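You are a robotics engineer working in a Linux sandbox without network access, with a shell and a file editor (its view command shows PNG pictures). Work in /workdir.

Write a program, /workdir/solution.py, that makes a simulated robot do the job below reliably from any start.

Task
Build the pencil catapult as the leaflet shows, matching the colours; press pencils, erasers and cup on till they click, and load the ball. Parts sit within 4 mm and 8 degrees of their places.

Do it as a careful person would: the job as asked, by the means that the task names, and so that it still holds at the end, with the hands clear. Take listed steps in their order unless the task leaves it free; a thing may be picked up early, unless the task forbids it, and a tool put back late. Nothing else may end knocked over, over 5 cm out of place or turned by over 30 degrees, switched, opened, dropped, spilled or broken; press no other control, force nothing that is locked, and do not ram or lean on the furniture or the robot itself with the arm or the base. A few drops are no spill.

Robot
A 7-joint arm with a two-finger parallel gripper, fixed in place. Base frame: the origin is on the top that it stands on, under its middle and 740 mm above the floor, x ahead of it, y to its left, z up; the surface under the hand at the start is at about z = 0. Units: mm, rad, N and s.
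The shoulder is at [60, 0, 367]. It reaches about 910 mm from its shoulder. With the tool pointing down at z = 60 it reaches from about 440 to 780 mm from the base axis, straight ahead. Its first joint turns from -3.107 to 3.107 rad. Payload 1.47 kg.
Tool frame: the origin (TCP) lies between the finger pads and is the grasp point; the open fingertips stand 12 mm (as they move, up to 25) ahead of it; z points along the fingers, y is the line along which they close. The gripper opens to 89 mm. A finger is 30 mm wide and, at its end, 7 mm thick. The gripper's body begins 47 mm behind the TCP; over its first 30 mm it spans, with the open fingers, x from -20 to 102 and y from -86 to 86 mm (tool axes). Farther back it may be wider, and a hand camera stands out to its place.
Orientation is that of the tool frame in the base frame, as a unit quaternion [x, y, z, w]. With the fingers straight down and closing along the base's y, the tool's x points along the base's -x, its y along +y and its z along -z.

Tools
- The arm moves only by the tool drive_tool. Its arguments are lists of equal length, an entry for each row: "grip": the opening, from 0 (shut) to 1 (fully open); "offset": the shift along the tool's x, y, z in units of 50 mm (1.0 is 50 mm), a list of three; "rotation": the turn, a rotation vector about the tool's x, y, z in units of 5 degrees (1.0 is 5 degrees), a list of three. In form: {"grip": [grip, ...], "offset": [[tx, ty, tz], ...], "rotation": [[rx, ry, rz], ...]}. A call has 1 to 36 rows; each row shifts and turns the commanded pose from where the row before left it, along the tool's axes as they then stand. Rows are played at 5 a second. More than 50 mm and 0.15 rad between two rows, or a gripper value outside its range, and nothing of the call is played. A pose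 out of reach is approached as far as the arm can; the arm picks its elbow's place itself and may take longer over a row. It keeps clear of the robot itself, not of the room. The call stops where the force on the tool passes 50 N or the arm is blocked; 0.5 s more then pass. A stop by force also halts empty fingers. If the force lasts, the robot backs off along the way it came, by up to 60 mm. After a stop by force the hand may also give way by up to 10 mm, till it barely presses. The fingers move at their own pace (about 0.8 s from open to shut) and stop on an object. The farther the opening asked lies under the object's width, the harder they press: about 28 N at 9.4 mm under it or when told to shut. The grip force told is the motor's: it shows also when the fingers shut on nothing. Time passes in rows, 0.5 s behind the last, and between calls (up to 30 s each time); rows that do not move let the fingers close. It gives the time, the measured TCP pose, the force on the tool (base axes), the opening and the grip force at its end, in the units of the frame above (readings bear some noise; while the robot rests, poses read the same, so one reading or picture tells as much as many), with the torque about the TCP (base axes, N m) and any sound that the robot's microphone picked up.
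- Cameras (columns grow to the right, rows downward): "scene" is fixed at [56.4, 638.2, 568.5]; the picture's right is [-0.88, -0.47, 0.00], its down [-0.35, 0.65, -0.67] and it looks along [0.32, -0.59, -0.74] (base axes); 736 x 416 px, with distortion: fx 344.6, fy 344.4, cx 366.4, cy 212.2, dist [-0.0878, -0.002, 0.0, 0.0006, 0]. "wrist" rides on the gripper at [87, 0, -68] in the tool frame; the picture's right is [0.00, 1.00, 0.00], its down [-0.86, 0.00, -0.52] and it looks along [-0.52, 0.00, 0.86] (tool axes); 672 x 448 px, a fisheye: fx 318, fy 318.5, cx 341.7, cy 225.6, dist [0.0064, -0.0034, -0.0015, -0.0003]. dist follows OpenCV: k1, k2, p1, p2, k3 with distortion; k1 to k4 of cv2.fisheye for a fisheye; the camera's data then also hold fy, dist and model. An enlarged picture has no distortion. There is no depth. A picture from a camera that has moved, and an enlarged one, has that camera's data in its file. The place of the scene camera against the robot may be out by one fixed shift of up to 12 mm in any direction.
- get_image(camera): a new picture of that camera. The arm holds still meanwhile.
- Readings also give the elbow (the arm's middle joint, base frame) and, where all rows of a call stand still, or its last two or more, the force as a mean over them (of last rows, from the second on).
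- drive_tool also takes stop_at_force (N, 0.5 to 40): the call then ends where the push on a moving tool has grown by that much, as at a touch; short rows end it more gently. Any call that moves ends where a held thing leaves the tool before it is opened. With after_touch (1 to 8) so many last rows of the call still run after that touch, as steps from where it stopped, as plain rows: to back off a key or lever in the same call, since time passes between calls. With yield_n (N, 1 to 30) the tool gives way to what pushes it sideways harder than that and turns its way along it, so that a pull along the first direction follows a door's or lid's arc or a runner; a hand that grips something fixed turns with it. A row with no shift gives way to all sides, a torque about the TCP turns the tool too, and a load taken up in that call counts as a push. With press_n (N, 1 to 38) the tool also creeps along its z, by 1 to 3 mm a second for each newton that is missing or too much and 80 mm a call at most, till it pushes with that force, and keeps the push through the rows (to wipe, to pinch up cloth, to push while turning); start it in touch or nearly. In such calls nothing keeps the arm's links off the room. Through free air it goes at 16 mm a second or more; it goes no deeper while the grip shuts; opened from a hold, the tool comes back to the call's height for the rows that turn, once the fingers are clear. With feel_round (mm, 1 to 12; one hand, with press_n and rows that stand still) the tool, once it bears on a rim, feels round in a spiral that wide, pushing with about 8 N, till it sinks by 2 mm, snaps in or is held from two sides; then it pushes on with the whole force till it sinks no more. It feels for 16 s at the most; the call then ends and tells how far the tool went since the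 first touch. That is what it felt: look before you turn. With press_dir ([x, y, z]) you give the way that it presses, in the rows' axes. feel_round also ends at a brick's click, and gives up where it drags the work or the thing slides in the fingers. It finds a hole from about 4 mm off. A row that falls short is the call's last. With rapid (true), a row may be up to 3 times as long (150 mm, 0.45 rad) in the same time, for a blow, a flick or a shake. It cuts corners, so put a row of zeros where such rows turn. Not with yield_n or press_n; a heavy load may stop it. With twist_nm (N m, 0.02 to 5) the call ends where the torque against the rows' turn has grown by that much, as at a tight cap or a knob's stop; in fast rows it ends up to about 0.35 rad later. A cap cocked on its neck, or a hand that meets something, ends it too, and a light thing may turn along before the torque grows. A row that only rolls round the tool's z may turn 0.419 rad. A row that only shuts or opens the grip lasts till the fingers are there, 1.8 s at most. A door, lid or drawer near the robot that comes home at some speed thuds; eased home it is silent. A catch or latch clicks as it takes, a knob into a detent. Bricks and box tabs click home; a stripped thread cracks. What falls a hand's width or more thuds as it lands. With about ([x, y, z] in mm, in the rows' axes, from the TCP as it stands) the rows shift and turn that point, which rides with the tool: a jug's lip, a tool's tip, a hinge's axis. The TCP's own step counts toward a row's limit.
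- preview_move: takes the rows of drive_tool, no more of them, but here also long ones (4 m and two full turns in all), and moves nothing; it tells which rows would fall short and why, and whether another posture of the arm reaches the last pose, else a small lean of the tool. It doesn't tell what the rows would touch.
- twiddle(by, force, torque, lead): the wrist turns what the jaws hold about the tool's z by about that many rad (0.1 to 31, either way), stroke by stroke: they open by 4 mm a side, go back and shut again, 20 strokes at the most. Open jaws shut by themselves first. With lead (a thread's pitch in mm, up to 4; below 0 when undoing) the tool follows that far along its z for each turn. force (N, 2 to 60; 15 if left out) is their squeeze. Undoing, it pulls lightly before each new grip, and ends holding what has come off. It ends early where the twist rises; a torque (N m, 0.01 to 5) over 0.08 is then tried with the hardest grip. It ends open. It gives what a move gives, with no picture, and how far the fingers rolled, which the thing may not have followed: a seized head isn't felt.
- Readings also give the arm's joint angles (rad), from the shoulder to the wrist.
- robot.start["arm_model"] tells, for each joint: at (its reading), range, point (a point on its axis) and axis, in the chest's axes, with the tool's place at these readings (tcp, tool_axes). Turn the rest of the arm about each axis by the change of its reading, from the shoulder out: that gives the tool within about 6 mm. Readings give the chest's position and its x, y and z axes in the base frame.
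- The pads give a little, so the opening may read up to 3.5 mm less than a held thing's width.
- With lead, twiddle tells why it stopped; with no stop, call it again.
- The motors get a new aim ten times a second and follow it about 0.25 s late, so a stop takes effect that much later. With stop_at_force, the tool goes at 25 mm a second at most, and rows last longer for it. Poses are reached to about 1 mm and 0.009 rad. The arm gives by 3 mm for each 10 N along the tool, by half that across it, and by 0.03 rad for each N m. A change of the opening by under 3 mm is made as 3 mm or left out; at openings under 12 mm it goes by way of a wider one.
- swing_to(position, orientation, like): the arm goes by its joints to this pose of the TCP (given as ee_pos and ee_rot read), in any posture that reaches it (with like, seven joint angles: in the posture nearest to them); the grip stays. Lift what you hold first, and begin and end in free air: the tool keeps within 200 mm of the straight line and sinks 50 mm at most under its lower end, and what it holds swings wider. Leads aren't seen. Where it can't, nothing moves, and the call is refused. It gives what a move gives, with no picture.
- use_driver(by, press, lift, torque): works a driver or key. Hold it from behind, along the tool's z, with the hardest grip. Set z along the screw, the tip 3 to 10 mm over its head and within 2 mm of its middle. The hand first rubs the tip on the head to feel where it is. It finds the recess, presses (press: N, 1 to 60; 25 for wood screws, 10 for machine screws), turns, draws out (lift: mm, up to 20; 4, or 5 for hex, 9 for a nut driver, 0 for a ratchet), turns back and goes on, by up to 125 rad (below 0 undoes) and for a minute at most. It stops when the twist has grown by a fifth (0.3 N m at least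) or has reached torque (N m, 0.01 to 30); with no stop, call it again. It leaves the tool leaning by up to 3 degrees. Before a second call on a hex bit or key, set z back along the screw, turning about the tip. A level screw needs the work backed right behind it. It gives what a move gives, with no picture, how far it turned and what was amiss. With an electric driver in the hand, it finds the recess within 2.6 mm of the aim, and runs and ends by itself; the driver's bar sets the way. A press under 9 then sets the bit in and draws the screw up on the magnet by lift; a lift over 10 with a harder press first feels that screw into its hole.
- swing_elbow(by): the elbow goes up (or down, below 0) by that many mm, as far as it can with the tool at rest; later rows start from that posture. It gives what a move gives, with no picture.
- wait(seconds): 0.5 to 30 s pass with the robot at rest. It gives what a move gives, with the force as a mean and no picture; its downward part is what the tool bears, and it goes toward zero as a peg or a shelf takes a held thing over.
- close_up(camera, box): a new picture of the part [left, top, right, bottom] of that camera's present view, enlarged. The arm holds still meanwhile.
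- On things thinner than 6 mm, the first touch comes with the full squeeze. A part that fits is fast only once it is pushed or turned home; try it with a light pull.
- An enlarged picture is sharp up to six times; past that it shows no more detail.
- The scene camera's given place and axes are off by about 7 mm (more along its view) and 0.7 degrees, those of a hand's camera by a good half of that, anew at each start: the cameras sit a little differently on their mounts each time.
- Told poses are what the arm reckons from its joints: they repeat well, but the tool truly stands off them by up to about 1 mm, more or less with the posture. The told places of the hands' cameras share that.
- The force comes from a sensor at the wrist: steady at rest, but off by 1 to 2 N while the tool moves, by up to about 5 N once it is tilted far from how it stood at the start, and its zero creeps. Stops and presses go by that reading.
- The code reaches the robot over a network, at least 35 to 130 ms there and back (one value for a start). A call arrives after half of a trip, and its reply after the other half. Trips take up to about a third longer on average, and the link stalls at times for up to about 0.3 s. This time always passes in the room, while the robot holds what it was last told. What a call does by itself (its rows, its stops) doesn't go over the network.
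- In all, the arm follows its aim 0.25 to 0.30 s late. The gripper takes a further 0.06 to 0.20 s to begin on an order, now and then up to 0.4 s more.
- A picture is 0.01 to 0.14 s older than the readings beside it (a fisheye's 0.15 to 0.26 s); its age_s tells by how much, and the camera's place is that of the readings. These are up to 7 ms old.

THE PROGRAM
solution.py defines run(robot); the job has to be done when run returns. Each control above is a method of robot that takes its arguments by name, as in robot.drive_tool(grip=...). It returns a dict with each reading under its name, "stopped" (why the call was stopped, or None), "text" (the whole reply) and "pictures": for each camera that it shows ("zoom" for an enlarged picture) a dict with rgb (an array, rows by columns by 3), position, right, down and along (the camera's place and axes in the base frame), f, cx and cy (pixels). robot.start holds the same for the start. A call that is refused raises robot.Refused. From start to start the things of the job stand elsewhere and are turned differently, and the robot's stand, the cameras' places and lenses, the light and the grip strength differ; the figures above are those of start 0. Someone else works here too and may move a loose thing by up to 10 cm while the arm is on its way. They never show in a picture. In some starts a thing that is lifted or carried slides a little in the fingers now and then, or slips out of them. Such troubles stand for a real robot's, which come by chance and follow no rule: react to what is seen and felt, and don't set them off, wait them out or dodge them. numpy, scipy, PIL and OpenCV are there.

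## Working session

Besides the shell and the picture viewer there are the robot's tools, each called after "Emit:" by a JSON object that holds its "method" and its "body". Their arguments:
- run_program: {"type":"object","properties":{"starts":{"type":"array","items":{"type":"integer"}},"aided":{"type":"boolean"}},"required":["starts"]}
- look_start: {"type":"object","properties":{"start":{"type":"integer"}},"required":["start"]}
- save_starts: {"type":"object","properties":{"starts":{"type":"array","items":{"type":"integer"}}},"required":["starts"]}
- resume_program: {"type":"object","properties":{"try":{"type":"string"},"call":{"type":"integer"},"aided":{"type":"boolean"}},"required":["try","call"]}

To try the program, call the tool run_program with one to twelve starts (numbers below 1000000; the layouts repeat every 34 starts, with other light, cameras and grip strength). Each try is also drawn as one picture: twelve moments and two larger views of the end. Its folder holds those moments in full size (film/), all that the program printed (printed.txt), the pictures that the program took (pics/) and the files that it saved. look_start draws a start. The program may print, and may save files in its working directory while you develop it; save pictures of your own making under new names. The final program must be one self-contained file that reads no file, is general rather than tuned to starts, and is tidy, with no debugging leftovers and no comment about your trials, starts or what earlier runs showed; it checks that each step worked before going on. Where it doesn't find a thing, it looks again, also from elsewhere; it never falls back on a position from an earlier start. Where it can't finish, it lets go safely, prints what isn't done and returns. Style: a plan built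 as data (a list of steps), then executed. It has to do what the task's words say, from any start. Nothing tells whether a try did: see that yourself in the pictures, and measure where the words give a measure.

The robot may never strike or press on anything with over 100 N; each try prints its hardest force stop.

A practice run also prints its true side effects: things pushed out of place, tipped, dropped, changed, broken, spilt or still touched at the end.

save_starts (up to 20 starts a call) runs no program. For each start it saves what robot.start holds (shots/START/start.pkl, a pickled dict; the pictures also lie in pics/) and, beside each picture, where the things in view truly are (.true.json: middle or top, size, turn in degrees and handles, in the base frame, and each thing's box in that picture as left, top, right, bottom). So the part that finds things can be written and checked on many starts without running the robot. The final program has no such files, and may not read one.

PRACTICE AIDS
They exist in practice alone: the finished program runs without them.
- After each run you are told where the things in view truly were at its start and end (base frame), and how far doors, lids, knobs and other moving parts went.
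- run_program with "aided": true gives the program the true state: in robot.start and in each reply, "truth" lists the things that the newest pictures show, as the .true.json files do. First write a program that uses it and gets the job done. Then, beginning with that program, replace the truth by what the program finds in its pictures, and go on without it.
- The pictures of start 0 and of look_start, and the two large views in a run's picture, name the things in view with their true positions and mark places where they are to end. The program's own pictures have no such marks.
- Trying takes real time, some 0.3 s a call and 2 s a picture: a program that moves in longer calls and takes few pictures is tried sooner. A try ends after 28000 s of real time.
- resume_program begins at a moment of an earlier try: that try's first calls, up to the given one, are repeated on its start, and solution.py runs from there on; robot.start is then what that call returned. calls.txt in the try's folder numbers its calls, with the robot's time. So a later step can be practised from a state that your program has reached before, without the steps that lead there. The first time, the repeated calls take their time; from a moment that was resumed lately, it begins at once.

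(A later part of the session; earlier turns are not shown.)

```bash
cd /workdir && cat src/40_arm.py src/55_scene.py
```

```text
class Arm:
    """Drives the robot in the kit's frame, and holds the calibration."""
    FELL_SHORT = 'the arm fell short'

    def __init__(self, robot):
        self.robot, self.model = robot, Kinematics(robot.start)
        self.kit = np.eye(4)
        self.camera_error = np.eye(4)
        self.gains = np.ones(3)
        self.grip = robot.start['opening']
        self.load = None
        self.clicks = 0
        self.shunned = []
        self.read(robot.start)
        self.aim = self.told
        self.lens = robot.start['pictures']['wrist']
        self.mount = inverse(self.told) @ camera_pose(self.lens)

    def read(self, reply):
        self.reply = reply
        self.told = frame(reply['ee_pos'], Rotation.from_quat(reply['ee_rot']).as_matrix())
        self.joints, self.opening = np.array(reply['joint angles']), reply['opening']
        self.force = np.array(reply['contact_force']) @ self.kit[:3, :3]
        self.hear(reply)
        return reply['stopped']

    def hear(self, reply):
        self.clicks += bool(re.search('heard:.*(snap|click)', reply['text']))
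        return reply

    @property
    def pose(self):
        return inverse(self.kit) @ self.told

    @property
    def commanded(self):
        return inverse(self.kit) @ self.aim

    def rows(self, goal, step):
        """Rows from the commanded pose straight to a goal in the base frame."""
        way, spin = goal[:3, 3] - self.aim[:3, 3], rotvec(self.aim[:3, :3].T @ goal[:3, :3])
        count = int(min(32, max(1, np.ceil(norm(way) / step), np.ceil(norm(spin) / 0.12))))
        axes = [self.aim[:3, :3] @ Rotation.from_rotvec(spin * k / count).as_matrix() for k in range(count)]
        return dict(offset=[(way @ a / count / 50).tolist() for a in axes],
                    rotation=[(np.degrees(spin) / count / 5).tolist()] * count,
                    grip=[self.grip / FULL_OPENING] * count)

    def drive(self, rows, rest=0, **guards):
        for name, still in (('offset', [0, 0, 0]), ('rotation', [0, 0, 0]), ('grip', self.grip / FULL_OPENING)):
            rows[name] = rows.get(name, []) + [still] * rest
        stopped = self.read(self.robot.drive_tool(**rows, **guards))
        self.aim = self.told if stopped else self.aim
        return stopped

    def line(self, goal, step=40, rest=0, **guards):
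        """Moves straight to a pose; gives the reason if the move was stopped."""
        goal = self.kit @ goal
        stopped = self.drive(self.rows(goal, step), rest, **guards)
        if norm(goal[:3, 3] - self.told[:3, 3]) > 5 + 0.6 * norm(self.force):
            stopped = stopped or self.FELL_SHORT
        self.aim = self.told if stopped else goal
        return stopped

    def feel_round(self, radius, force):
        self.drive({}, rest=3, press_n=force, feel_round=radius, press_dir=(-self.told[2, :3]).tolist())
        self.aim = self.told

    def swing(self, joints, goal=None):
        """Goes to a posture by the joints; False if the robot finds no way."""
        goal = self.model.forward(joints)[0][0] if goal is None else self.kit @ goal
        try:
            reply = self.robot.swing_to(position=goal[:3, 3].tolist(), like=joints.tolist(),
                                        orientation=Rotation.from_matrix(goal[:3, :3]).as_quat().tolist())
        except self.robot.Refused:
            return False
        stopped = self.read(reply)
        self.aim = self.told if stopped or norm(goal[:3, 3] - self.told[:3, 3]) > 3 else goal
        if stopped:
            raise Trouble(f'a swing was stopped: {stopped}')
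        return True

        self.grip = float(np.clip(opening, 0, FULL_OPENING))
        return self.drive({}, rest=1)

    @property
    def holding(self):
        return self.opening > self.grip + 3

    def pause(self, seconds=0.5):
        self.read(self.robot.wait(seconds=seconds))

    def picture(self):
        return View(self.hear(self.robot.get_image(camera='wrist'))['pictures']['wrist'], self)

    def close_up(self, points):
        """An enlarged picture around some points."""
        wide = View(self.lens, self, self.told @ self.mount)
        pixels = wide.project(points)
        size = np.array(wide.rgb.shape[1::-1])
        half = np.clip(np.ptp(pixels, axis=0).max() / 2 + 14, 56, 190)
        middle = np.clip((pixels.min(0) + pixels.max(0)) / 2, half, size - half)
        reply = self.robot.close_up(camera='wrist', box=[int(v) for v in (*(middle - half), *(middle + half))])
        return View(self.hear(reply)['pictures']['zoom'], self)


class Space:
    """Judges postures and finds ways through the free space among given solids."""

    def __init__(self, arm, solids):
        self.arm, self.model = arm, arm.model
        self.to_kit, self.margin = inverse(arm.kit), 14
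        stand = [s.moved(self.to_kit) for s in STAND]
        self.solids = Obstacles(list(solids) + stand)
        self.for_elbow = Obstacles(list(solids) + stand[:2] + stand[5:])

    def hand_gap(self, pose, opening):
        return Hand.clearance(self.solids, pose, opening)

    def arm_gap(self, joints):
        (balls, own), radii = self.model.links(joints), self.model.LINK_RADII
        balls = apply(self.to_kit, balls)
        return min(own, self.for_elbow.clearance(balls[:5], radii[:5], 40), self.solids.clearance(balls[5:], radii[5:], 40))

    def serves(self, joints, gap=4):
        """Whether a posture keeps the arm clear, and away from those that the robot could not take."""
        return all(abs(joints - shunned)[:6].max() > reach for shunned, reach in self.arm.shunned) and self.arm_gap(joints) > gap

    def sees(self, pose, points):
        """Whether the hand camera has most of some points in sight with the tool at a pose."""
        return self.solids.hides(apply(pose, self.arm.mount[:3, 3]), points).mean() < 0.4

    def postures(self, poses):
        """For each pose, the distinct postures that reach it with the arm clear."""
        found = []
        for options in self.model.postures([self.arm.kit @ p for p in poses]):
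            distinct = [q for k, q in enumerate(options) if all(abs(q - r).max() > 0.3 for r in options[:k])]
            found.append([q for q in distinct if self.serves(q)])
        return found

    def follow(self, pose, joints):
        """The posture that a straight move from a near posture ends in, or None."""
        (found,), (good,) = self.model.solve((self.arm.kit @ pose)[None], [joints], 0, 14)
        return found if good and abs(found - joints).max() < 1.3 else None

    def path(self, start, end):
        """Postures along the swing between two, with the tool's poses."""
        joints = np.linspace(start, end, 4 + int(abs(end - start).max() / 0.07))
        return joints, self.to_kit @ self.model.forward(joints)[0]

    def is_free(self, start, end):
        """Whether the swing between two postures keeps its distance, more so in its middle."""
        arm, (path, poses) = self.arm, self.path(start, end)
        for shunned, reach in arm.shunned:
            apart = abs(path - shunned)[:, :6].max(1)
            if apart.min() < min(reach, 0.9 * apart[0]):
                return False
        for k in sorted(range(1, len(path) - 1), key=lambda k: k % 4):
            need = self.margin * min(1, 0.14 + norm(poses[[0, -1], :3, 3] - poses[k, :3, 3]).min() / 47)
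            if self.arm_gap(path[k]) < need or self.hand_gap(poses[k], arm.opening) < need:
                return False
            if arm.load is not None and self.solids.clearance(apply(poses[k], arm.load)) < need:
                return False
        return True

    def is_direct(self, start, end):
        """Whether the tool stays near enough to the straight line for the robot to make the swing in one."""
        places = self.path(start, end)[1][:, :3, 3]
        return (norm(places - np.linspace(places[0], places[-1], len(places))).max() < 150
                and places[:, 2].min() > places[[0, -1], 2].min() - 35)

    def ways_up(self, pose, by):
        """Poses above a pose: straight up, and also toward the middle of the arm's reach."""
        outward = (pose[:3, 3] - self.to_kit[:3, 3]) * [1, 1, 0]
        return [shifted(pose, by * (UP + slant * np.sign(480 - norm(outward)) * unit(outward))) for slant in (0, 0.5, -0.5)]

    def raised(self, joints, by):
        for pose in self.ways_up(self.to_kit @ self.model.forward(joints)[0][0], by):
            found = self.follow(pose, joints)
            if found is not None and self.serves(found) and self.is_free(joints, found):
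                return found
        return None

    def step_clear(self):
        """Moves straight up and toward the middle of the arm's reach, where more ways are open."""
        arm = self.arm
        goal = self.ways_up(arm.pose, 90)[1]
        if arm.pose[2, 3] < 300 and all(self.hand_gap(pose, arm.opening) > 3 for pose in np.linspace(arm.pose, goal, 8)[1:]):
            arm.line(goal, stop_at_force=6)

    def route(self, goal):
        """Postures to swing through to a goal posture: direct, else over the top, else by the middle."""
        start = self.arm.joints
        if self.is_free(start, goal):
            return [goal]
        ups, downs = ([q] + [r for r in (self.raised(q, by) for by in (60, 120, 190)) if r is not None]
                      for q in (start, goal))
        pairs = sorted(itertools.product(range(len(ups)), range(len(downs))), key=sum)

        def through(i, middle, j):
            return [ups[i]] * (i > 0) + middle + [downs[j]] * (j > 0) + [goal]

        for i, j in pairs[1:]:
            if self.is_free(ups[i], downs[j]):
                return through(i, [], j)
        dice = np.random.default_rng(0)
        for scatter in np.linspace(0, 1, 30):
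            middle = (start + goal) / 2
            middle[[1, 2, 3, 5]] = 0, 0, 2.0, 1.0
            middle += scatter * dice.uniform(-1, 1, 7) * (0.5, 0.5, 0.2, 0.5, 1, 0.7, 1.5)
            middle = np.clip(middle, *(self.model.range + (0.15, -0.15)).T)
            i = next((i for i, q in enumerate(ups) if self.is_free(q, middle)), None)
            j = None if i is None else next((j for j, q in enumerate(downs) if self.is_free(middle, q)), None)
            if j is not None:
                return through(i, [middle], j)
        return None

    def move(self, joints, pose=None):
        """Swings to a posture, in parts if need be; False if the robot cannot get there."""
        arm = self.arm
        if self.is_direct(arm.joints, joints) and arm.swing(joints, pose):
            return True
        if abs(joints - arm.joints).max() > 0.6:
            return self.move((arm.joints + joints) / 2) and self.move(joints, pose)
        pose, start = self.to_kit @ self.model.forward(joints)[0][0] if pose is None else pose, arm.pose
        if not arm.line(pose) and norm(arm.pose - pose)[:3].max() < 3:
            return True
        arm.line(start)
        if abs(joints - arm.joints)[:6].max() > 0.12:
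            arm.shunned.append((joints, 0.6 * abs(joints - arm.joints)[:6].max()))
        return False

    def travel(self, pose, joints):
        """Goes to a pose by a free route; by a narrower one if there is none, or the robot refuses a part of it."""
        for attempt, self.margin in enumerate((14, 14, 8, 14, 8, 4)):
            if not self.serves(joints, 0):
                break
            if attempt == 3:
                self.step_clear()
            route = self.route(joints)
            if route and all(self.move(stop, pose if stop is joints else None) for stop in route):
                return
        if abs(joints - self.arm.joints)[:6].max() > 0.25:
            self.arm.shunned.append((joints, 0.15))
        raise Trouble('no free way to the next pose')

    def look_at(self, points, distance, dislike):
        """Brings the camera to where it sees the points, at the least of dislike(tool axes, line of sight)."""
        arm, points = self.arm, np.atleast_2d(points)
        options = []
        for yaw, tilt in itertools.product(range(0, 360, 20), (-25, -12, 0, 15, 30, 45, 60)):
            axes = pointing_down(yaw, tilt)
            sight = axes @ arm.mount[:3, :3] @ unit([0, -0.1, 1])
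            eye = points.mean(0) - sight * distance
            unseen = self.solids.hides(eye, points).mean()
            options.append((frame(eye - axes @ arm.mount[:3, 3], axes), dislike(axes, sight) + 8 * unseen))
        ranked = [(cost + self.model.strain(q) + 0.4 * abs(q - arm.joints).max(), pose, q)
                  for (pose, cost), postures in zip(options, self.postures([p for p, _ in options])) for q in postures]
        ranked.sort(key=lambda option: option[0])
        for _, pose, joints in itertools.islice((r for r in ranked if self.hand_gap(r[1], arm.opening) > 12), 8):
            try:
                self.travel(pose, joints)
            except Trouble:
                continue
            arm.pause()
            return
        raise Trouble('no place to look from')


def find_kit(arm):
    """Places the kit's frame roughly, from the start's pictures or else by looking round from high up."""
    pictures = arm.robot.start['pictures']

    def views():
        yield View(pictures['wrist'], arm)
        yield View(pictures['scene'], arm, on_hand=False)
        x, y, z = arm.pose[:3, 3]
        arm.line(shifted(arm.pose, max(0, 370 - z) * UP))
        space, first = Space(arm, FLOORS[:1]), np.degrees(np.arctan2(y, x))
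        for bearing in sorted(range(-150, 151, 30), key=lambda b: abs(b - first / 2)):
            pose = frame(turn(UP, bearing) @ [430, 0, 380], pointing_down(bearing + 135, 15))
            for joints in space.postures([pose])[0][:1]:
                if arm.swing(joints, pose):
                    arm.pause()
                    yield arm.picture()

    for view in views():
        kit = spot_sockets(view)
        if kit is not None:
            arm.kit = kit
            return
    raise Trouble('the kit is nowhere in sight')


# ----------------------------------------------------------------------- keeping track of the parts

KIT_CONTENTS = [*PENCIL.values(), THROWER, KEEPER, KEEPER, BLOCK, BLOCK, CUP, *ERASER.values(), *[TUBE] * 4, BALL]
# Where the tray's own holders and rests would carry a part: first guesses, to be borne out by the pictures.
CRADLES = {**{PENCIL[colour]: [frame((x, y, TRAY_TOP))] for colour, (x, y) in HOLDERS.items()},
           **{shape: [frame((x, y, TRAY_TOP)) for x, y in PEGS if (x > 0) == (shape is TUBE)]
              for shape in (TUBE, *ERASER.values())},
           KEEPER: [frame((-50, y, 19), turn(UP, 90)) for y in (-205, 205)],
           THROWER: [frame((-116.7, -20, 27.5), turn(UP, 90))]}
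WORK_AREA = np.array([(-290, -420, 2), (200, 480, 62)])
# Each look: the spot on the table, the camera's distance, and how the line of sight leans along x and y.
SURVEY = [((-150, 0), 280, (-0.3, 0)), ((-120, -250), 290, (-0.4, 0)), ((-20, -290), 290, (0, -0.15)),
          ((90, -270), 290, (0.35, -0.35)), ((80, 300), 300, (0.4, 0.4)), ((-20, 310), 300, (0, 0.2)),
          ((-140, 270), 290, (-0.4, 0.2))]


class Scene:
    """Knows where the parts are, and looks for them."""

    def __init__(self, arm):
        self.arm = arm
        self.things = [Thing(shape) for shape in KIT_CONTENTS]
        self.leaflet = [solid.moved(frame((LEAFLET_FOOT - 10, y, 0))) for solid in LEAFLET.solids for y in (-55, 55)]

    def solids(self, *but):
        return FLOORS + FIXTURES + ROOM + self.leaflet + [s for thing in self.things if thing not in but for s in thing.solids]

    def space(self, *but):
        return Space(self.arm, self.solids(*but))

    def screens(self, *but):
        return self.space(*but).solids

    def missing(self):
        return [thing for thing in self.things if thing.pose is None]

    def free_spots(self, thing):
        """Level places with room for a thing and the hand, within easy reach and well apart."""
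        spots = slab(np.arange(-260, 120, 15), np.arange(-380, 440, 15), [0])
        spots[:, 2] = floor_height(spots)
        around = circle(np.ptp(thing.shape.corners, axis=0).max() / 2 + 8, 0, 12)
        spots = spots[(floor_height(spots[:, None] + around) == spots[:, 2:]).all(1) & (spots[:, 2] < BASE_TOP)]
        solids = Obstacles(self.screens(thing).solids[len(FLOORS):])
        room = np.minimum(solids.distances(spots + 6 * UP).min(0), solids.distances(spots + 70 * UP).min(0) - 40)
        merit = np.minimum(room, 75) - abs(norm(apply(self.arm.kit, spots)[:, :2]) - 530) / 8
        chosen = []
        for k in np.argsort(-merit):
            if room[k] > 25 and len(chosen) < 2 and all(norm(spots[k] - other) > 110 for other in chosen):
                chosen.append(spots[k])
        return chosen

    def look(self, target, distance, dislike):
        """A picture of a spot, with the hand well above anything that may lie about unseen."""
        unseen = [box(*WORK_AREA.T[:2], (0, 48))] + [rod(x, y, 6, (0, 116)) for x, y in HOLDERS.values()]
        Space(self.arm, self.solids() + unseen).look_at(target, distance, dislike)
        return self.arm.picture()

    def look_closely(self, points, sights):
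        """Brings the camera near some points, to look at them aslant and along none of the given sights."""
        self.space().look_at(points[::max(1, len(points) // 12)], 190, lambda _, sight: (
            abs(angle(sight, -UP) - 38) / 10 + sum(3 * np.exp(-(angle(sight, other) / 40) ** 2) for other in sights)))

    def tour(self, looks, twist=0):
        views = []
        for (x, y), distance, lean in looks:
            wanted = (*lean, -1) + turn(UP, twist) @ EX * 0.4 * bool(twist)
            try:
                views.append(self.look(np.array([x, y, 52.]), distance - 40, lambda _, sight: angle(sight, wanted) / 10))
            except Trouble:
                continue
        return views

    def set_up(self):
        """Calibrates on the sockets, seen from four sides, and maps all the parts."""
        arm, views, used = self.arm, [], []
        for steepness in (10, 32, 32, 32):
            def dislike(axes, sight):
                return (abs(angle(sight, -UP) - steepness) / 10
                        + sum(3 * np.exp(-(angle(axes[:, 0], other) / 60) ** 2) for other in used))
            views.append(self.look(np.array([0, -25, 52.]), 205, dislike))
            used.append(arm.pose[:3, 0])
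            with contextlib.suppress(Trouble):
                calibrate(arm, views)
        calibrate(arm, views, with_fingers=True)
        bare, colours = slab((-45, -12, 12, 45), (-95, -25, 35), [BASE_TOP]), []
        for view in views:
            pixels = view.project(bare)
            colours += list(sample(view.rgb, pixels[None])[0][view.contains(pixels) & ~view.screened(bare, self.screens())])
        arm.gains = (146, 148, 122) / np.median(colours, 0)
        views += self.tour(SURVEY)
        self.place_leaflet(views)
        self.search(views, *WORK_AREA)
        if self.missing():
            self.search(views + self.tour(SURVEY, 90), *WORK_AREA)

    def place_leaflet(self, views):
        """Narrows the room that is kept for the leaflet down to where it is seen."""
        starts = [frame((LEAFLET_FOOT + x, y, 0)) for x in (-8, 8) for y in range(-60, 61, 30)]
        fit = max((fit_shape(LEAFLET, start, views, None, (24, 14, 8, 4, 2), (20, 20, 0.1, 0.1, 0.1, 5), start) for start in starts),
                  key=lambda fit: fit.support)
        if fit.support > 0.5:
            self.leaflet = [solid.moved(fit.pose) for solid in LEAFLET.solids]

    def search(self, views, low, high):
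        """Looks in the views, within a box, for the parts whose places are not known."""
        for thing in self.missing():
            for pose in CRADLES.get(thing.shape, ()):
                if all(norm(other.pose[:3, 3] - pose[:3, 3]) > 5 for other in self.things if other.pose is not None):
                    fit = fit_shape(thing.shape, pose, views, self.screens(), (4, 2, 1), (3, 3, 1, 2, 2, 3), resting=True)
                    if fit.support > 0.6 and fit.count > 40 and thing.pose is None:
                        thing.pose = fit.pose
        if not views or not self.missing():
            return
        volume, hunches = Volume(views, self.screens().solids, low, high), []
        for shape in dict.fromkeys(thing.shape for thing in self.missing()):
            wanted, screens = [thing for thing in self.missing() if thing.shape is shape], self.screens()

            def rating(fit):
                return fit.merit(shape) + 0.5 * volume.score(shape, fit.pose)

            fits = [fit_shape(shape, pose, views, screens, (7, 4, 2, 1.2), (6, 6, 4, 15, 15, 15), resting=True)
                    for pose in volume.guesses(shape, screens.solids, 4 * len(wanted) + 6)]
            for fit in sorted(fits, key=rating, reverse=True):
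                if wanted and fit.count > 30 and rating(fit) > 0.7 and self.is_possible(shape, fit.pose):
                    fit = fit_loose(shape, fit.pose, views, screens, 0.86)
                    if fit.support > 0.62 and rating(fit) > 0.97 and self.is_possible(shape, fit.pose):
                        wanted.pop().settle(fit.pose)
                    elif all(norm(apply(fit.pose, shape.middle) - other.place) > 15 for other in hunches if other.shape is shape):
                        hunches.append(Thing(shape, fit.pose))
        for thing in self.missing():
            self.follow_up(thing, [hunch.pose for hunch in hunches if hunch.shape is thing.shape])

    def is_possible(self, shape, pose):
        """Whether a shape at a pose rests on something, and lies in nothing."""
        around = self.screens()
        return (around.nearest(apply(pose, shape.core)) < -1).mean() < 0.1 and around.nearest(apply(pose, shape.skin)).min() < 5

    def follow_up(self, thing, poses):
        """Looks closely at the first few poses at which a missing thing may have been seen."""
        for pose in [pose for pose in poses if self.is_possible(thing.shape, pose)][:2]:
            thing.pose, last_place = pose, thing.last_place
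            with contextlib.suppress(Trouble):
                self.inspect(thing, 0.78)
                return
            thing.pose, thing.last_place = None, last_place

    def find(self, thing):
        """Looks for a lost thing: around its last place, then everywhere, then from other sides."""
        if thing.pose is None and thing.last_place is not None:
            x, y, _ = thing.last_place
            views = self.tour([((x, y), 270, (0.3 * a, 0.3 * b)) for a, b, _ in circle(1, 0, 3)])
            self.search(views, (x - 160, y - 160, 2), (x + 160, y + 160, 130))
        for twist in (0, 210):
            if thing.pose is None:
                self.search(self.tour(SURVEY + [((0, 0), 280, (0.3, 0))], twist), *WORK_AREA)
        if thing.pose is None:
            thing.last_place = None

    def check(self, view, *but):
        """Notes which of the loose things near the camera are no longer where they were."""
        for thing in self.things:
            if thing.pose is not None and not thing.fitted and thing not in but and norm(thing.place - view.eye) < 330:
                fit = fit_shape(thing.shape, thing.pose, [view], self.screens(thing), (2.5, 1.2), (1, 1, 1, 2, 2, 2))
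                if fit.count >= 20 and fit.support < 0.25:
                    thing.lose()

    def inspect(self, thing, least=0.62):
        """Refits a loose thing from two sides."""
        corners, views = apply(thing.pose, thing.shape.corners), []
        for _ in range(2):
            self.look_closely(corners, [thing.place - view.eye for view in views])
            views.append(self.arm.close_up(corners))
        self.measure(thing, views, least)

    def measure(self, thing, views, least=0.62):
        """Refits a loose thing in close views, where it needs at least some support."""
        fit = fit_loose(thing.shape, thing.pose, views, self.screens(thing), 0.88)
        if fit.support < least or fit.worst < 0.35:
            thing.lose()
            raise Trouble(f'the {thing.shape.name} is not where it was')
        thing.settle(fit.pose)
```

```bash
cd /workdir && cat src/50_plan.py
```

```text
# ------------------------------------------------------------------------------ planning the grips

class Holds:
    """Ways in which the hand can hold a shape: tool poses in its frame, with widths, costs and attitudes."""

    def __init__(self, shape, found):
        self.shape = shape
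        self.poses, self.widths, self.costs, self.attitudes = map(np.array, zip(*found))

    @classmethod
    @functools.cache
    def of(cls, shape, fine):
        return cls(shape, [(pose, grip.width, cost + 2 * rank, rank * 1000 + tilt)
                           for rank, grip in enumerate(shape.grips) for tilt in np.arange(-180, 180, 7.5 if fine else 15)
                           for pose, cost in cls.along(grip, tilt, fine)])

    @staticmethod
    def along(grip, tilt, fine):
        axes, tip, (first, last) = pointing_down(0, tilt), fingertip(grip.width), grip.span
        line = axes[2]
        across = np.cross(EY, line) * (-1 if line[0] > 0 else 1)
        deepest = PAD_HALF_WIDTH * abs(across[0]) + tip * across[2]
        reaches = [reach for reach in grip.reaches if reach is None or tilt % 180]
        if fine:
            reaches = np.arange(min(filter(None, grip.reaches)), 27, 2.)
        for reach in reaches:
            offset = (tip - 14) * across[2] if reach is None else deepest - reach
            chord = across * offset + np.arange(-60, 60, 0.25)[:, None] * line
            chord = chord[(abs(chord[:, 0]) <= PAD_HALF_WIDTH) & (abs(chord[:, 2] - tip + 20) <= 20)]
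            for start in np.arange(first - 32, last, 2 if fine else 4):
                low, high = max(first, start), min(last, start + len(chord) / 4)
                if high - low >= 9:
                    cost = (max(0, min(24, last - first) - (high - low)) / 7 + abs(low + high - first - last) / 40
                            + max(0, min(7, grip.reaches[0] or 7) - (reach or 7)) / 3)
                    yield grip.pose @ frame(axes @ (start * line - chord[0]), axes), cost

    def only(self, some):
        found = list(zip(self.poses[some], self.widths[some], self.costs[some], self.attitudes[some]))
        return Holds(self.shape, found) if found else None

    def fits(self, index):
        """Whether the part keeps clear of the rest of the hand."""
        return Hand.clearance(Obstacles(self.shape.solids), self.poses[index], self.widths[index] + 8) > 0.5


@dataclass
class Stop:
    """Where the hand grips or lets go, the pose above from which it comes, and the opening that it has room for."""
    part: np.ndarray
    tool: np.ndarray
    above: np.ndarray
    joints: np.ndarray
    opening: float
    cost: float


def ways_out(tool, corners):
    """Poses from a tool's pose at a part to clear above it: straight up, and away from the work also back along the tool."""
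    lowest, on_work = apply(tool, slab((-15, 15), (-20, 20), [25]))[:, 2].min(), over_work(corners)
    rise = max((PENCIL_TIP + 22 if on_work else 58) - corners[:, 2].min(), corners[:, 2].max() + 16 - lowest, 30)
    ways = [UP] + [-tool[:3, 2]] * bool(not on_work and 0.5 < -tool[2, 2] < 0.99)
    return [[shifted(tool, way / way[2] * height) for height in np.linspace(8, rise, int(rise / 12) + 1)] for way in ways]


class End:
    """One end of a transfer: what each hold costs with the part at each of some (pose, cost).

    gaps: by how much the fingers should be able to open there, best first.
    must_see: whether the camera should have the part in sight from above.
    """

    def __init__(self, space, holds, goals, gaps, must_see=False):
        parts, costs = zip(*[(variant, cost) for pose, cost in goals for variant in holds.shape.variants(pose)])
        self.space, self.holds, self.parts = space, holds, np.array(parts)
        self.gaps, self.must_see, self.stops, self.postures = gaps, must_see, {}, {}
        self.tools = self.parts[None] @ holds.poses[:, None]
        lean = np.degrees(np.arccos(np.clip(-self.tools[..., 2, 2], -1, 1)))
        self.costs = np.where(lean < 93, np.array(costs) + 1.2 * (lean / 45) ** 2, np.inf)
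        for width in np.unique(holds.widths):
            i, k = np.nonzero(np.isfinite(self.costs) & (holds.widths == width)[:, None])
            side = (width + gaps[-1]) / 2 + 7
            probes = np.vstack([slab((-15, 15), (-side, side), [fingertip(width)]), slab([0], (-58, 58), [-45]),
                                slab((-32, 32), [0], [-77]), [(103, 0, -60), (-59, 0, -84)]])
            points = probes @ self.tools[i, k, :3, :3].transpose(0, 2, 1) + self.tools[i, k, None, :3, 3]
            blocked = (space.solids.nearest(points.reshape(-1, 3)) < 0.8).reshape(-1, len(probes)).any(1)
            self.costs[i[blocked], k[blocked]] = np.inf

    def weigh_postures(self, usable):
        """Finds the arm's postures for each attitude of the tool that is still in the running."""
        self.costs[~usable] = np.inf
        pairs = {(self.holds.attitudes[i], k): i for i, k in zip(*np.nonzero(np.isfinite(self.costs)))}
        found = self.space.model.postures([self.space.arm.kit @ self.tools[i, k] for (_, k), i in pairs.items()])
        for (attitude, k), postures in zip(pairs, found):
            self.postures[attitude, k] = postures
            self.costs[self.holds.attitudes == attitude, k] += min(map(self.space.model.strain, postures), default=np.inf)

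    def stop(self, i, k, near):
        """Checks one hold at one pose in full, with its way in; gives a Stop or None."""
        if (i, k) not in self.stops:
            self.stops[i, k] = self.examine(i, k, near)
            self.costs[i, k] += self.stops[i, k].cost if self.stops[i, k] else np.inf
        return self.stops[i, k]

    def rule_out(self, i, k, within):
        """Drops the holds that put the tool in the same attitude and within a distance of this one."""
        near = norm(self.tools[:, k, :3, 3] - self.tools[i, k, :3, 3]) < within
        self.costs[near & (self.holds.attitudes == self.holds.attitudes[i]), k] = np.inf

    def ways_in(self, i, k):
        """The starts of the free, straight ways to a hold, with the opening that has room on them and their cost."""
        space, tool, width = self.space, self.tools[i, k], self.holds.widths[i]
        corners = apply(self.parts[k], self.holds.shape.corners)
        core = apply(self.parts[k], self.holds.shape.core) - tool[:3, 3]
        shut = min(space.hand_gap(tool, opening) for opening in {width, self.holds.shape.squeezed_width(width)})
        for gap in self.gaps:
            room = min(shut, space.hand_gap(tool, width + gap))
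            for path in ways_out(tool, corners) if room >= 0.9 else ():
                slants = norm((path[-1] - tool)[:2, 3]) > 1
                if all(space.hand_gap(pose, width + gap) > 0.9
                       and (not slants or space.solids.clearance(core + pose[:3, 3]) > 1) for pose in path):
                    yield path[-1], width + gap, 0.15 * max(0, 4 - room) + 0.1 * (self.gaps[0] - gap) + 0.8 * slants
        self.rule_out(i, k, 0.9 - room)

    def examine(self, i, k, near):
        space, tool, above = self.space, self.tools[i, k], None
        seeds = sorted(self.postures[self.holds.attitudes[i], k], key=lambda q: space.model.strain(q) + 0.2 * abs(q - near).max())
        for above, opening, cost in self.ways_in(i, k):
            cost += 1.5 * (self.must_see and not space.sees(above, apply(self.parts[k], self.holds.shape.corners)))
            for seed in seeds:
                low = space.follow(tool, seed)
                high = None if low is None else space.follow(above, low)
                if high is not None and space.serves(low) and space.serves(high):
                    cost += 0.5 * space.model.strain(high) + 0.1 * abs(high - near).max() + abs(high - low).max() ** 2
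                    return Stop(self.parts[k], tool, above, high, opening, cost)
        if above is not None:
            self.rule_out(i, k, 15)
        return None


@dataclass
class Transfer:
    """One pick and place. It is the last one if it takes the thing to its place in the work."""
    thing: Thing
    width: float
    pick: Stop
    place: Stop
    cost: float
    last: bool = False


def plan_transfer(space, thing, goals, fine=False):
    """The cheapest Transfer of a thing to one of some (pose, cost), or None."""
    holds = Holds.of(thing.shape, fine)
    picks = End(space, holds, [(thing.pose, 0)], (15, 8))
    holds = holds.only(np.isfinite(picks.costs.min(1)))
    if holds is None or not goals:
        return None
    picks, places = End(space, holds, [(thing.pose, 0)], (15, 8), True), End(space, holds, goals, (8,))
    usable = np.isfinite(picks.costs.min(1) + places.costs.min(1))
    picks.weigh_postures(usable)
    places.weigh_postures(np.isfinite(picks.costs.min(1)))
    best, least, slack, fitting = None, np.inf, 0.5, set()
    for _ in range(4000):
        totals = holds.costs + picks.costs.min(1) + places.costs.min(1)
        i = totals.argmin()
        if totals[i] >= least - slack:
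            break
        if i not in fitting and not holds.fits(i):
            picks.costs[i] = np.inf
            continue
        fitting.add(i)
        j, k = picks.costs[i].argmin(), places.costs[i].argmin()
        pick = picks.stop(i, j, space.arm.joints)
        place = pick and places.stop(i, k, pick.joints)
        slack += 0.015 * bool(place)
        if place and holds.costs[i] + picks.costs[i, j] + places.costs[i, k] < least:
            least = holds.costs[i] + picks.costs[i, j] + places.costs[i, k]
            best = Transfer(thing, holds.widths[i], pick, place, least)
    return best


def plan_stop(space, shape, hold, width, goals, gap=8):
    """The cheapest Stop at one of some (pose, cost) for one given hold, or None."""
    end = End(space, Holds(shape, [(hold, width, 0, 0)]), goals, (gap,))
    end.weigh_postures(np.array([True]))
    while np.isfinite(end.costs.min()):
        k = end.costs[0].argmin()
        if (0, k) in end.stops:
            return end.stops[0, k]
        end.stop(0, k, space.arm.joints)
    return None


def rest_poses(shape, spot):
    """The poses in which a shape can be set down on a spot, in groups of one attitude."""
    groups = []
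    for tip in (0, 90) if shape.tips else (0,):
        yaws = range(0, 360, 45) if tip or not shape.round else (0,)
        poses = [shape.about_middle(turn(UP, yaw) @ turn(EY, tip)) for yaw in yaws if yaw < 180 or not shape.reversible]
        groups.append([shifted(pose, spot - shape.middle * [1, 1, 0] - apply(pose, shape.corners)[:, 2].min() * UP)
                       for pose in poses])
    return groups[shape in PENCIL.values():]


def plan_regrip(space, thing, goals, spots):
    """The first of the Transfers that take an awkwardly lying thing to one of the goals, or None.

    It tries by way of one free spot, then with a finer choice of holds, then by way of two spots.
    """
    @functools.cache
    def stage(stops):
        """The poses that lie so many Transfers before the goals, with their costs."""
        rests = []
        for group in (group for spot in spots for group in rest_poses(thing.shape, spot)) if stops else ():
            onward = [(pose, plan_transfer(space, Thing(thing.shape, pose), stage(stops - 1))) for pose in group]
            rests += sorted([(pose, way.cost) for pose, way in onward if way], key=lambda rest: rest[1])[:2]
        return rests if stops else goals

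    for stops, fine in ((1, False), (0, True), (1, True), (2, False), (2, True)):
        transfer = plan_transfer(space, thing, stage(stops), fine)
        if transfer:
            transfer.last = not stops
            return transfer
    return None


def plan_shove(space, around, thing):
    """A Stop beside a hemmed-in thing and the shift by which the shut fingertips push it to where more holds fit; or None.

    space holds the thing, and around does not.
    """
    shape, corners = thing.shape, apply(thing.pose, thing.shape.corners)

    def room_after(shift):
        if any(around.solids.nearest(apply(shifted(thing.pose, share * shift + UP), shape.core)).min() < 1
               for share in np.linspace(0.1, 1, 10)):
            return 0
        return np.isfinite(End(around, Holds.of(shape, False), [(shifted(thing.pose, shift), 0)], (15,)).costs).sum()

    def beside(axes, way):
        height = corners[:, 2].min() + 3 - (slab((-15.5, 15.5), (-7, 7), [25]) @ axes[2]).min()
        place = (thing.place - 20 * axes[:, 2]) * [1, 1, 0] + height * UP
        reach = ((thing.place - corners) @ way).max()
        tools = (frame(place - (reach + back) * way, axes) for back in range(6, 27, 4))
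        return next((tool for tool in tools if space.hand_gap(tool, 0) > 1.5), None)

    shifts = [(room_after(shift), shift) for length in (25, 50) for shift in circle(length, 0, 16)]
    for room, shift in sorted(shifts, key=lambda option: -option[0]):
        for tilt, yaw in itertools.product((0, 20, 40, -20, 55, 70), range(0, 360, 30)) if room else ():
            tool = beside(pointing_down(yaw, tilt), unit(shift))
            if tool is None:
                continue
            push = shift + 4 * unit(shift)
            if any(around.hand_gap(shifted(tool, share * push), 0) < 1.5 for share in np.linspace(0, 1, 8)):
                continue
            for path, low in itertools.product(ways_out(tool, corners), space.postures([tool])[0]):
                ends = [space.follow(pose, low) for pose in (path[-1], shifted(tool, push))]
                if all(space.hand_gap(pose, 0) > 1.5 for pose in path) and all(q is not None and space.serves(q) for q in ends):
                    return Stop(thing.pose, tool, path[-1], ends[0], 0, 0), push
    return None
```

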